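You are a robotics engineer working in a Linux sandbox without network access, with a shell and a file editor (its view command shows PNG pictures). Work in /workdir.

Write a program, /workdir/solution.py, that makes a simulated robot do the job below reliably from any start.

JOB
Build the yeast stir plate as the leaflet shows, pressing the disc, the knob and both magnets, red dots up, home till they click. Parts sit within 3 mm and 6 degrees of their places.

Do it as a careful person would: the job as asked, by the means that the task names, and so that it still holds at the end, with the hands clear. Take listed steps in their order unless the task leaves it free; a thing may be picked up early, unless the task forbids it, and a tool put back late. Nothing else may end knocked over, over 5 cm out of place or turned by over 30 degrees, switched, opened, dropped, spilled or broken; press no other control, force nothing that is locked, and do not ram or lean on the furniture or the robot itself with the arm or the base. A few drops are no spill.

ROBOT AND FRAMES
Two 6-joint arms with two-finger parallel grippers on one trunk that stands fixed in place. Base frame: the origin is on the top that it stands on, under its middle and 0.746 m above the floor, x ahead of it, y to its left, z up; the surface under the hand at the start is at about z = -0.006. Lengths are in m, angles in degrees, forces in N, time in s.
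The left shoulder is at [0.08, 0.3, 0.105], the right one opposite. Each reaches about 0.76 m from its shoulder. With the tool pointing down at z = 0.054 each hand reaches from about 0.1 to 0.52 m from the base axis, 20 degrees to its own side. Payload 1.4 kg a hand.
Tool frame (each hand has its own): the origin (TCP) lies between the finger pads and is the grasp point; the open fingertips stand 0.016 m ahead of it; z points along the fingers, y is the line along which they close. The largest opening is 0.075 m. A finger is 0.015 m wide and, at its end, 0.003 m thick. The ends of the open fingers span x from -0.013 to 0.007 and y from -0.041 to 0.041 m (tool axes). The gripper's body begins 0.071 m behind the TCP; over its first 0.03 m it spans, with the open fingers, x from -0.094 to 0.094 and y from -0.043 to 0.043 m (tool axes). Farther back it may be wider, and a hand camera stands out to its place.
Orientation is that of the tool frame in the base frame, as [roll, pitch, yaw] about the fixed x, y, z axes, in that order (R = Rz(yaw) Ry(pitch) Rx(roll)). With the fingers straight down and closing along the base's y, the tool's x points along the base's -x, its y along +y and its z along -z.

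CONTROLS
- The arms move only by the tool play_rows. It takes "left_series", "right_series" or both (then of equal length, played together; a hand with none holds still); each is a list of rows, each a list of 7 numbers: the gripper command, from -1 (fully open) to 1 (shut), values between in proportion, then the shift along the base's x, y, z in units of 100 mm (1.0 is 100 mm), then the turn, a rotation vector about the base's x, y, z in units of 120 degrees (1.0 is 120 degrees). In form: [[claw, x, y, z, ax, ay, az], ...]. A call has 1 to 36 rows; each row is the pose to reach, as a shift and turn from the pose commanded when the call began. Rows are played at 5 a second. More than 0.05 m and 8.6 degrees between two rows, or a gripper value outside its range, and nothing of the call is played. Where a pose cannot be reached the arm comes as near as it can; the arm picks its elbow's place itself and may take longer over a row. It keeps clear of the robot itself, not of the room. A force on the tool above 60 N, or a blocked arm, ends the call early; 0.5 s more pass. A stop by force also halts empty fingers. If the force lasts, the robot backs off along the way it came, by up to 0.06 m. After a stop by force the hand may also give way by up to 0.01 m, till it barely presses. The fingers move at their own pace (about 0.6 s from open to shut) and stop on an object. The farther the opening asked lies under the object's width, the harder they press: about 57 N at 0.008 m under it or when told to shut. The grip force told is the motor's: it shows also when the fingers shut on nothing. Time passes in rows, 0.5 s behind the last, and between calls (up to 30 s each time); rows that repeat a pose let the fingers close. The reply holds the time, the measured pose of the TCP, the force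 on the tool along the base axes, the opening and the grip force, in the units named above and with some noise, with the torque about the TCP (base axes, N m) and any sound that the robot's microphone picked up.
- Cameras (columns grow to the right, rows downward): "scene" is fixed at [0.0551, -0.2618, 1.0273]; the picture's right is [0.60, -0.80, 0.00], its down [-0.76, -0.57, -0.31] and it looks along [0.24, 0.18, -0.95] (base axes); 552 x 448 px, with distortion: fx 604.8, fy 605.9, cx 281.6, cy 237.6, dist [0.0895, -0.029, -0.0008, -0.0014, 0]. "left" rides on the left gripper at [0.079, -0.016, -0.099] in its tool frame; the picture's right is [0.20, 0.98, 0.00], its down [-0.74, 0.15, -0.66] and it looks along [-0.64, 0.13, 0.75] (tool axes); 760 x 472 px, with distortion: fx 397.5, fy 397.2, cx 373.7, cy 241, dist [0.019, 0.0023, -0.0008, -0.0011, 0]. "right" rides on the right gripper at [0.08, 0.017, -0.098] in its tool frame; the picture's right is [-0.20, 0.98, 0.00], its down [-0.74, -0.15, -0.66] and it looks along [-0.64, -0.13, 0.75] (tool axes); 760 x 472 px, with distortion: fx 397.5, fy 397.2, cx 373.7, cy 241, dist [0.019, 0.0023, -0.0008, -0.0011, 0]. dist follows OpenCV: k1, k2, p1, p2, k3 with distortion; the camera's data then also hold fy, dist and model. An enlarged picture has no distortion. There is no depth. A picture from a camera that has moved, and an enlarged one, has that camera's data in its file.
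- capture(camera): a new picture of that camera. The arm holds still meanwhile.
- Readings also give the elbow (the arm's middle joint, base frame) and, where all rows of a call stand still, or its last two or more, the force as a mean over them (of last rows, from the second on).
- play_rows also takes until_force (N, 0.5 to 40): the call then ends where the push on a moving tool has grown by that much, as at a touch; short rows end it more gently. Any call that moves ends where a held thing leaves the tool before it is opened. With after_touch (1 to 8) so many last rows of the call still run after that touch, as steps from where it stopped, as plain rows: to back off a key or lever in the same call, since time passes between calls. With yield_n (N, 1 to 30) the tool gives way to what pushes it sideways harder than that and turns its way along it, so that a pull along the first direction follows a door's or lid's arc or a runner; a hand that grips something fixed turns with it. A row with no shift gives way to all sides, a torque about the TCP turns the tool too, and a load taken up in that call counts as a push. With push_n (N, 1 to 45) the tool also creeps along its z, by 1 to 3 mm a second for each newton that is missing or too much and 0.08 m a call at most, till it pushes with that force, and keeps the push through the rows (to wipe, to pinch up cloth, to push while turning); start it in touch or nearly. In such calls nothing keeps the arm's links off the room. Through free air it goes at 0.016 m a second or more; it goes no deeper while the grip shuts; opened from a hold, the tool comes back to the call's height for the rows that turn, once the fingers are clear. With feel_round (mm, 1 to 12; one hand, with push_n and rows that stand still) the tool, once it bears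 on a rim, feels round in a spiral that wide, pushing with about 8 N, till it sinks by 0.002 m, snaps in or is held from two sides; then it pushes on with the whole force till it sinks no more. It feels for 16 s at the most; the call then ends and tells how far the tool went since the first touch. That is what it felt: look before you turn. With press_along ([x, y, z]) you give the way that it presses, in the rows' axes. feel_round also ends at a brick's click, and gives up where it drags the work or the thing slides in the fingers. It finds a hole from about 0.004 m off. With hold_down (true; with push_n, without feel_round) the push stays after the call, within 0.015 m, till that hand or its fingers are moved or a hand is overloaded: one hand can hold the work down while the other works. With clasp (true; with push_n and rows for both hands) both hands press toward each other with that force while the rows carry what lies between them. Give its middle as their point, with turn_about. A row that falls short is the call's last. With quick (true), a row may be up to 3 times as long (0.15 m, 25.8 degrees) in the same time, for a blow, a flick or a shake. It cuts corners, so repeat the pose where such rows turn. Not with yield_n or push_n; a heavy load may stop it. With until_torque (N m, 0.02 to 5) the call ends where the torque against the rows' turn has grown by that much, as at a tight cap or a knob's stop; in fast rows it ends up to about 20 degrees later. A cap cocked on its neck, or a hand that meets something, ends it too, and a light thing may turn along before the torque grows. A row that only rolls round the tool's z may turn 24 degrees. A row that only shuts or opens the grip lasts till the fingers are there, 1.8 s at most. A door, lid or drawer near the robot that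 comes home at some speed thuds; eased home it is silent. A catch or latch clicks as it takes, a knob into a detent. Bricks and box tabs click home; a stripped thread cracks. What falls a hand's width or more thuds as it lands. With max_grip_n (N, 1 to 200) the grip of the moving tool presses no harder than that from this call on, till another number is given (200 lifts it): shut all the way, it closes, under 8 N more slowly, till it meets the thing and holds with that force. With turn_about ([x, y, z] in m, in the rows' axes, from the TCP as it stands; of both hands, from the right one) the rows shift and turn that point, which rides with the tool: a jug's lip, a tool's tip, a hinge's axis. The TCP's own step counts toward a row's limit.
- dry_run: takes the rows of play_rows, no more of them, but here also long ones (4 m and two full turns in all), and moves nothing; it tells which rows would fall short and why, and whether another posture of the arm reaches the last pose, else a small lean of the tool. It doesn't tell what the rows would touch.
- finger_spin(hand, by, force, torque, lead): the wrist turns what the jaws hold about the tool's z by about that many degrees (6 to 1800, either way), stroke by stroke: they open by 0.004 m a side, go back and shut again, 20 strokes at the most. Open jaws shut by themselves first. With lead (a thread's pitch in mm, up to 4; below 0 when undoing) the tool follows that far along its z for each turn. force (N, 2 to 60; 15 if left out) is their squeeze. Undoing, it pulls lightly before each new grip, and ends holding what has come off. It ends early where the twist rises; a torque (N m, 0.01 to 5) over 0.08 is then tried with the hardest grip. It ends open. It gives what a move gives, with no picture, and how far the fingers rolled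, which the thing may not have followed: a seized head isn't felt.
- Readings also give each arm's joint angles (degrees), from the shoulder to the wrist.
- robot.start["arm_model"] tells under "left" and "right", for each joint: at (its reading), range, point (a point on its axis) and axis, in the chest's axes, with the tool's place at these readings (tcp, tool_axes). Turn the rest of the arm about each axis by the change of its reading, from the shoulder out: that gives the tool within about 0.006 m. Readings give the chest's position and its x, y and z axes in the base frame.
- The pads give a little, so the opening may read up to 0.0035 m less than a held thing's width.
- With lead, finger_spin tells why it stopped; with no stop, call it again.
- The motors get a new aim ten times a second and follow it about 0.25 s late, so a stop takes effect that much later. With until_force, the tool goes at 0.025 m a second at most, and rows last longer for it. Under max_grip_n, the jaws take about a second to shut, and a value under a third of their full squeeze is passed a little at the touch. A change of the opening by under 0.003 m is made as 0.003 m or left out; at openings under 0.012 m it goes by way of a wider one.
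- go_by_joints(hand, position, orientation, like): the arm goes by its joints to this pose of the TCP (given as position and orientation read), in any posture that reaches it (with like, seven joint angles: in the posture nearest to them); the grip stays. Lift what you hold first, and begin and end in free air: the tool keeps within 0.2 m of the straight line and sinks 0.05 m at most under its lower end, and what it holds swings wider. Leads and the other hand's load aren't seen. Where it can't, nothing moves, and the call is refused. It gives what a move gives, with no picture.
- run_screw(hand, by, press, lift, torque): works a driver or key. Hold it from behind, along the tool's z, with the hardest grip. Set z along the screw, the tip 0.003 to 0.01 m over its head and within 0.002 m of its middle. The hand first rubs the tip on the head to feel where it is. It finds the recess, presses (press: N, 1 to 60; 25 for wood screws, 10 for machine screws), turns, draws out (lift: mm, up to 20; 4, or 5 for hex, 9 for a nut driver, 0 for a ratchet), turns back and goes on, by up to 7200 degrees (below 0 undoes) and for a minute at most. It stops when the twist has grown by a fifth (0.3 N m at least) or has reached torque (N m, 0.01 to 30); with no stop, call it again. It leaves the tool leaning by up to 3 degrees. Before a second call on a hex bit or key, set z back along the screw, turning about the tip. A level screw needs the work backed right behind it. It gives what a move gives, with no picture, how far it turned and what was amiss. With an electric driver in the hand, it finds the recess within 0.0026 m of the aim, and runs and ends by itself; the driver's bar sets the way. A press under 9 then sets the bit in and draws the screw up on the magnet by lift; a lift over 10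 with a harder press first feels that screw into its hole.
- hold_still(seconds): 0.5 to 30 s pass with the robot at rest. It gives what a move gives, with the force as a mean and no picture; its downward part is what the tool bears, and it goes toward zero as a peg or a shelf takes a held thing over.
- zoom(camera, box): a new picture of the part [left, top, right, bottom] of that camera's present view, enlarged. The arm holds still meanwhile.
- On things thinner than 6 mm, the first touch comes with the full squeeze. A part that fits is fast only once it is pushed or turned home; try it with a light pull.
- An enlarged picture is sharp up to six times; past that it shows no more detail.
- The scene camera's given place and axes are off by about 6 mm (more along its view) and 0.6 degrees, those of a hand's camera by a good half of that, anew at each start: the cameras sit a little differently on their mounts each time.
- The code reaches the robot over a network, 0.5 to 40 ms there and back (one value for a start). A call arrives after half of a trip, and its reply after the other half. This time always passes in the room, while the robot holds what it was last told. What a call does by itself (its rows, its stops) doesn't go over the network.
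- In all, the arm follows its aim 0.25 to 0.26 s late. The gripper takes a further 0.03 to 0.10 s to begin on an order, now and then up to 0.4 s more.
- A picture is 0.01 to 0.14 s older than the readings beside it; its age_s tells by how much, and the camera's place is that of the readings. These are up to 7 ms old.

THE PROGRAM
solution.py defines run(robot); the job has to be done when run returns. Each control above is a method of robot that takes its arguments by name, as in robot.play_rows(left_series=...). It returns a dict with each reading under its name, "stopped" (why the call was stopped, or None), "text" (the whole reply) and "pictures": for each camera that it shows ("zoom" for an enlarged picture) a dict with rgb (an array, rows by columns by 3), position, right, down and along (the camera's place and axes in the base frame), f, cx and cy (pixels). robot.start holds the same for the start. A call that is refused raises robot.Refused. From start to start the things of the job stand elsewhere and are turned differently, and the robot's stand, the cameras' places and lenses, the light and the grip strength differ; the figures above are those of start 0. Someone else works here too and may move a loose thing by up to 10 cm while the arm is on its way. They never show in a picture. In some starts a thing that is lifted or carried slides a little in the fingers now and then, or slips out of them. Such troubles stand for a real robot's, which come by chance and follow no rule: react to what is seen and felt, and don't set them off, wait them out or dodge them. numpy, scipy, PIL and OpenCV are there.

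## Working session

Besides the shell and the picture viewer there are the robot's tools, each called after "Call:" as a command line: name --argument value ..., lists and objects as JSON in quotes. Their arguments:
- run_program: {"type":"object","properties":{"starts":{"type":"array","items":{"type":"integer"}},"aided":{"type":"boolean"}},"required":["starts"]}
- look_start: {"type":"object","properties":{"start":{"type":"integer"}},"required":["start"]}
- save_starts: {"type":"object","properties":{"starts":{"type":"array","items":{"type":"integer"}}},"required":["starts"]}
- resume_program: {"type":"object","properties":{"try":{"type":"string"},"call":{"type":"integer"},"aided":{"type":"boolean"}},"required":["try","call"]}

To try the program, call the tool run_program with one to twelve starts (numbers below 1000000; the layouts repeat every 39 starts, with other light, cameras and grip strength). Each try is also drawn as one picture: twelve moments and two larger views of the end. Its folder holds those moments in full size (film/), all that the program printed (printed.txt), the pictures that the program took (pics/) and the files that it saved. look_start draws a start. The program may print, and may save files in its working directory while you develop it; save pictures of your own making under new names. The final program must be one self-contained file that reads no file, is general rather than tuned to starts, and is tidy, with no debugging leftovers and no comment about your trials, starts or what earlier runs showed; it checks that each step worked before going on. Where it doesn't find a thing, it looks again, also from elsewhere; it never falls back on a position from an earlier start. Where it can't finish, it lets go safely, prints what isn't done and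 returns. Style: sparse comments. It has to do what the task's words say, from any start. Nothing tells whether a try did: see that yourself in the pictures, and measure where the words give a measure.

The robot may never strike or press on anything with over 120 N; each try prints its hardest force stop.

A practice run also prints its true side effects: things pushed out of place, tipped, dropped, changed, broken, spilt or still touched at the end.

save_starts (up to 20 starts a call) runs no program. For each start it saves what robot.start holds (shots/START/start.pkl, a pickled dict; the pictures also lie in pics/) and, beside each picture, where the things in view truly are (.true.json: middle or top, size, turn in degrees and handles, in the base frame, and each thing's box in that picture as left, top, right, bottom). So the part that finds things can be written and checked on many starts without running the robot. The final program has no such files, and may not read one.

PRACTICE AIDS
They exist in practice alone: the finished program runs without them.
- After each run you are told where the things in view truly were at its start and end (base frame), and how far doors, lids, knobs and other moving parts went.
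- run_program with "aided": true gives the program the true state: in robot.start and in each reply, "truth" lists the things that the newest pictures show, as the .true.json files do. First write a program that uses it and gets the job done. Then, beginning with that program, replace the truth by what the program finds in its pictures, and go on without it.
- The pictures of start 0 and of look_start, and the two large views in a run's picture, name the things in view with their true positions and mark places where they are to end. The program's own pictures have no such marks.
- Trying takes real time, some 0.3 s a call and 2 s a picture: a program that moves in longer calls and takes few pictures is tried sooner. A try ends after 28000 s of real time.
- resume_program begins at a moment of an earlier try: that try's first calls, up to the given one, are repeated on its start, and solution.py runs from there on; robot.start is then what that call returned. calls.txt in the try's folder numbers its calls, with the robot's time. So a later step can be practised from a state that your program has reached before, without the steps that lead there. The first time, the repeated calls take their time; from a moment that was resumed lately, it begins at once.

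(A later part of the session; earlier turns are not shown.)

View /workdir/tmp/a1.jpg

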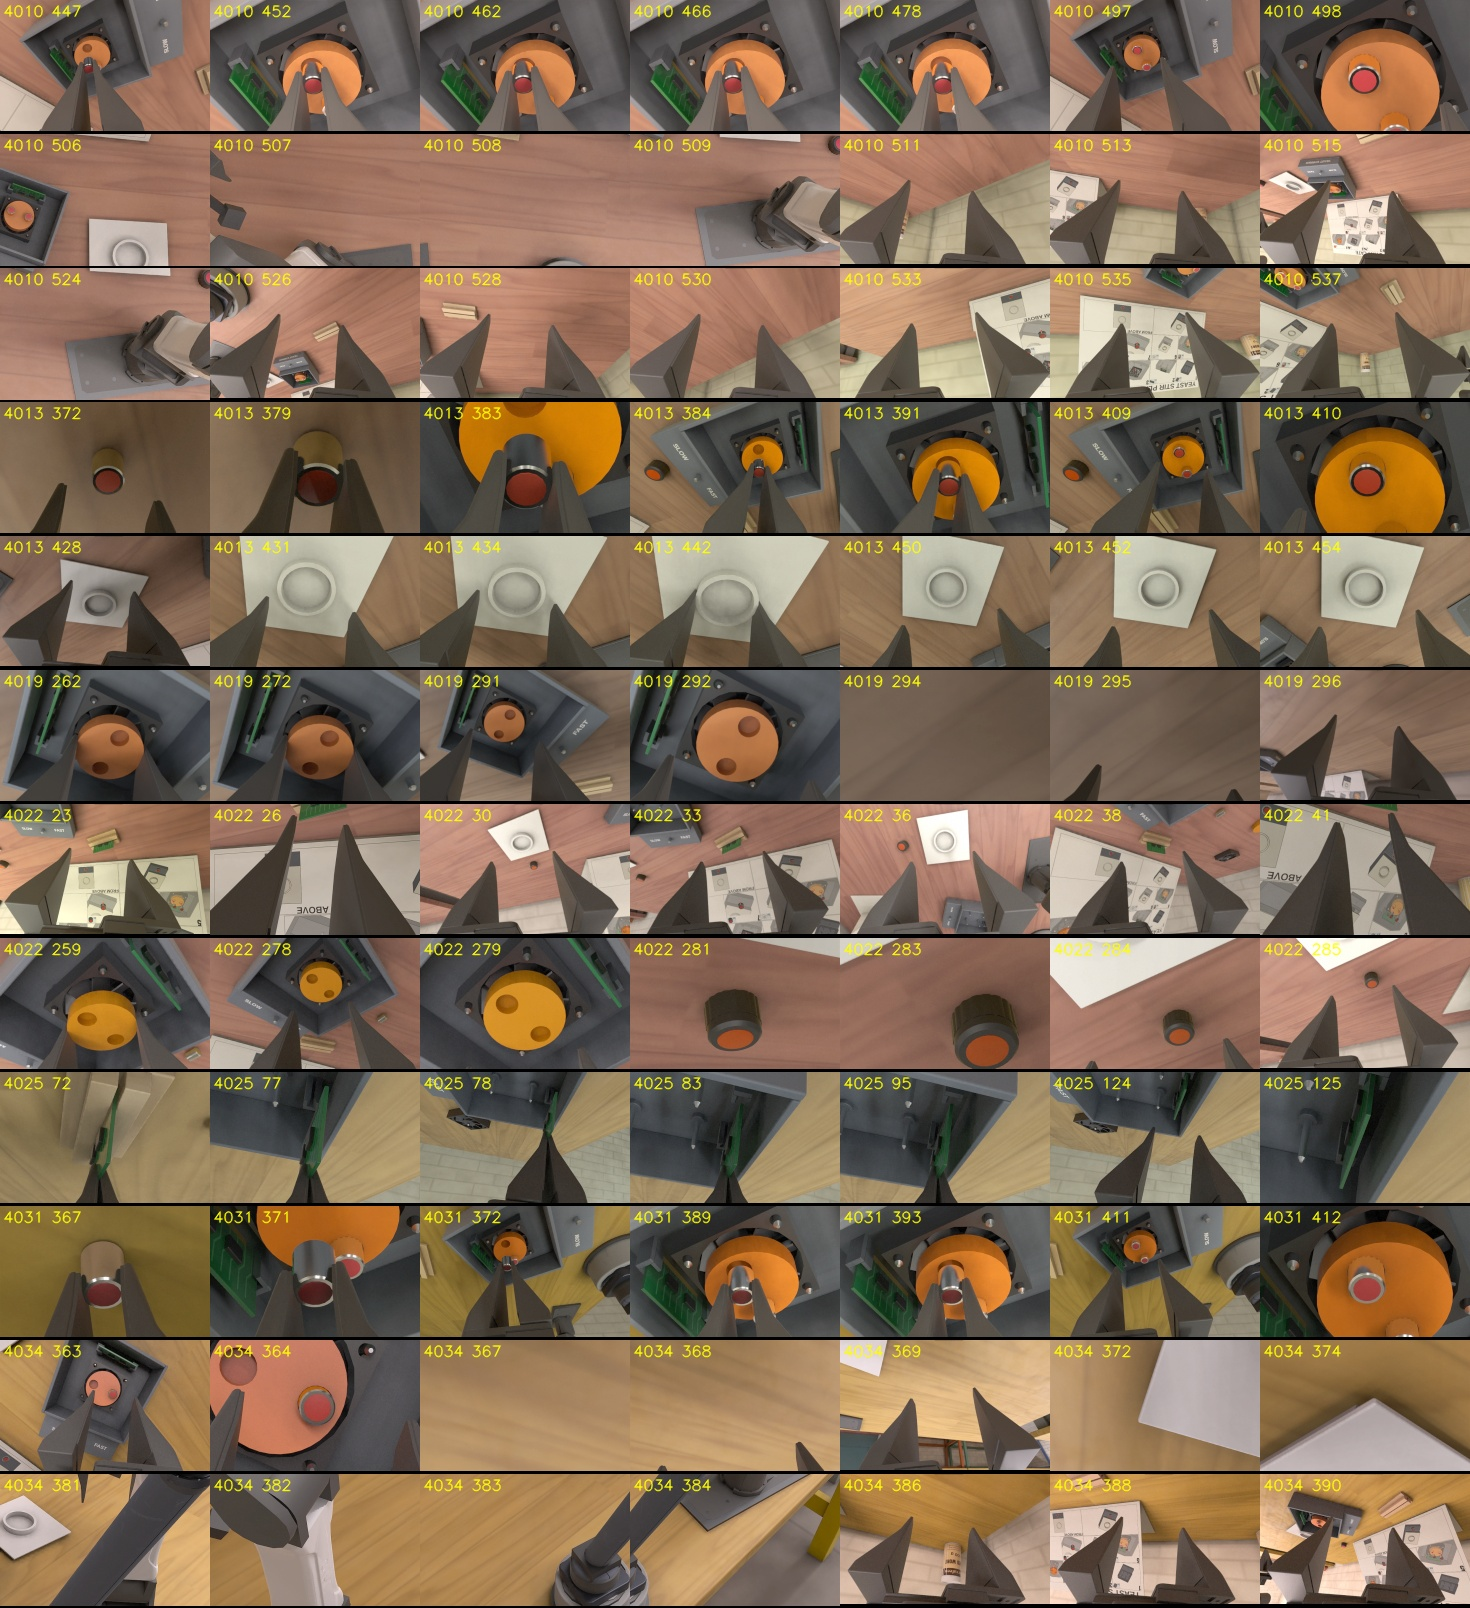

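```bash
cd /workdir && cmp solution.py runs/080_start4034/solution.py && echo "solution.py is the version that was just run" && python -m py_compile solution.py && wc -l solution.py
```

```text
solution.py is the version that was just run
2864 solution.py
```

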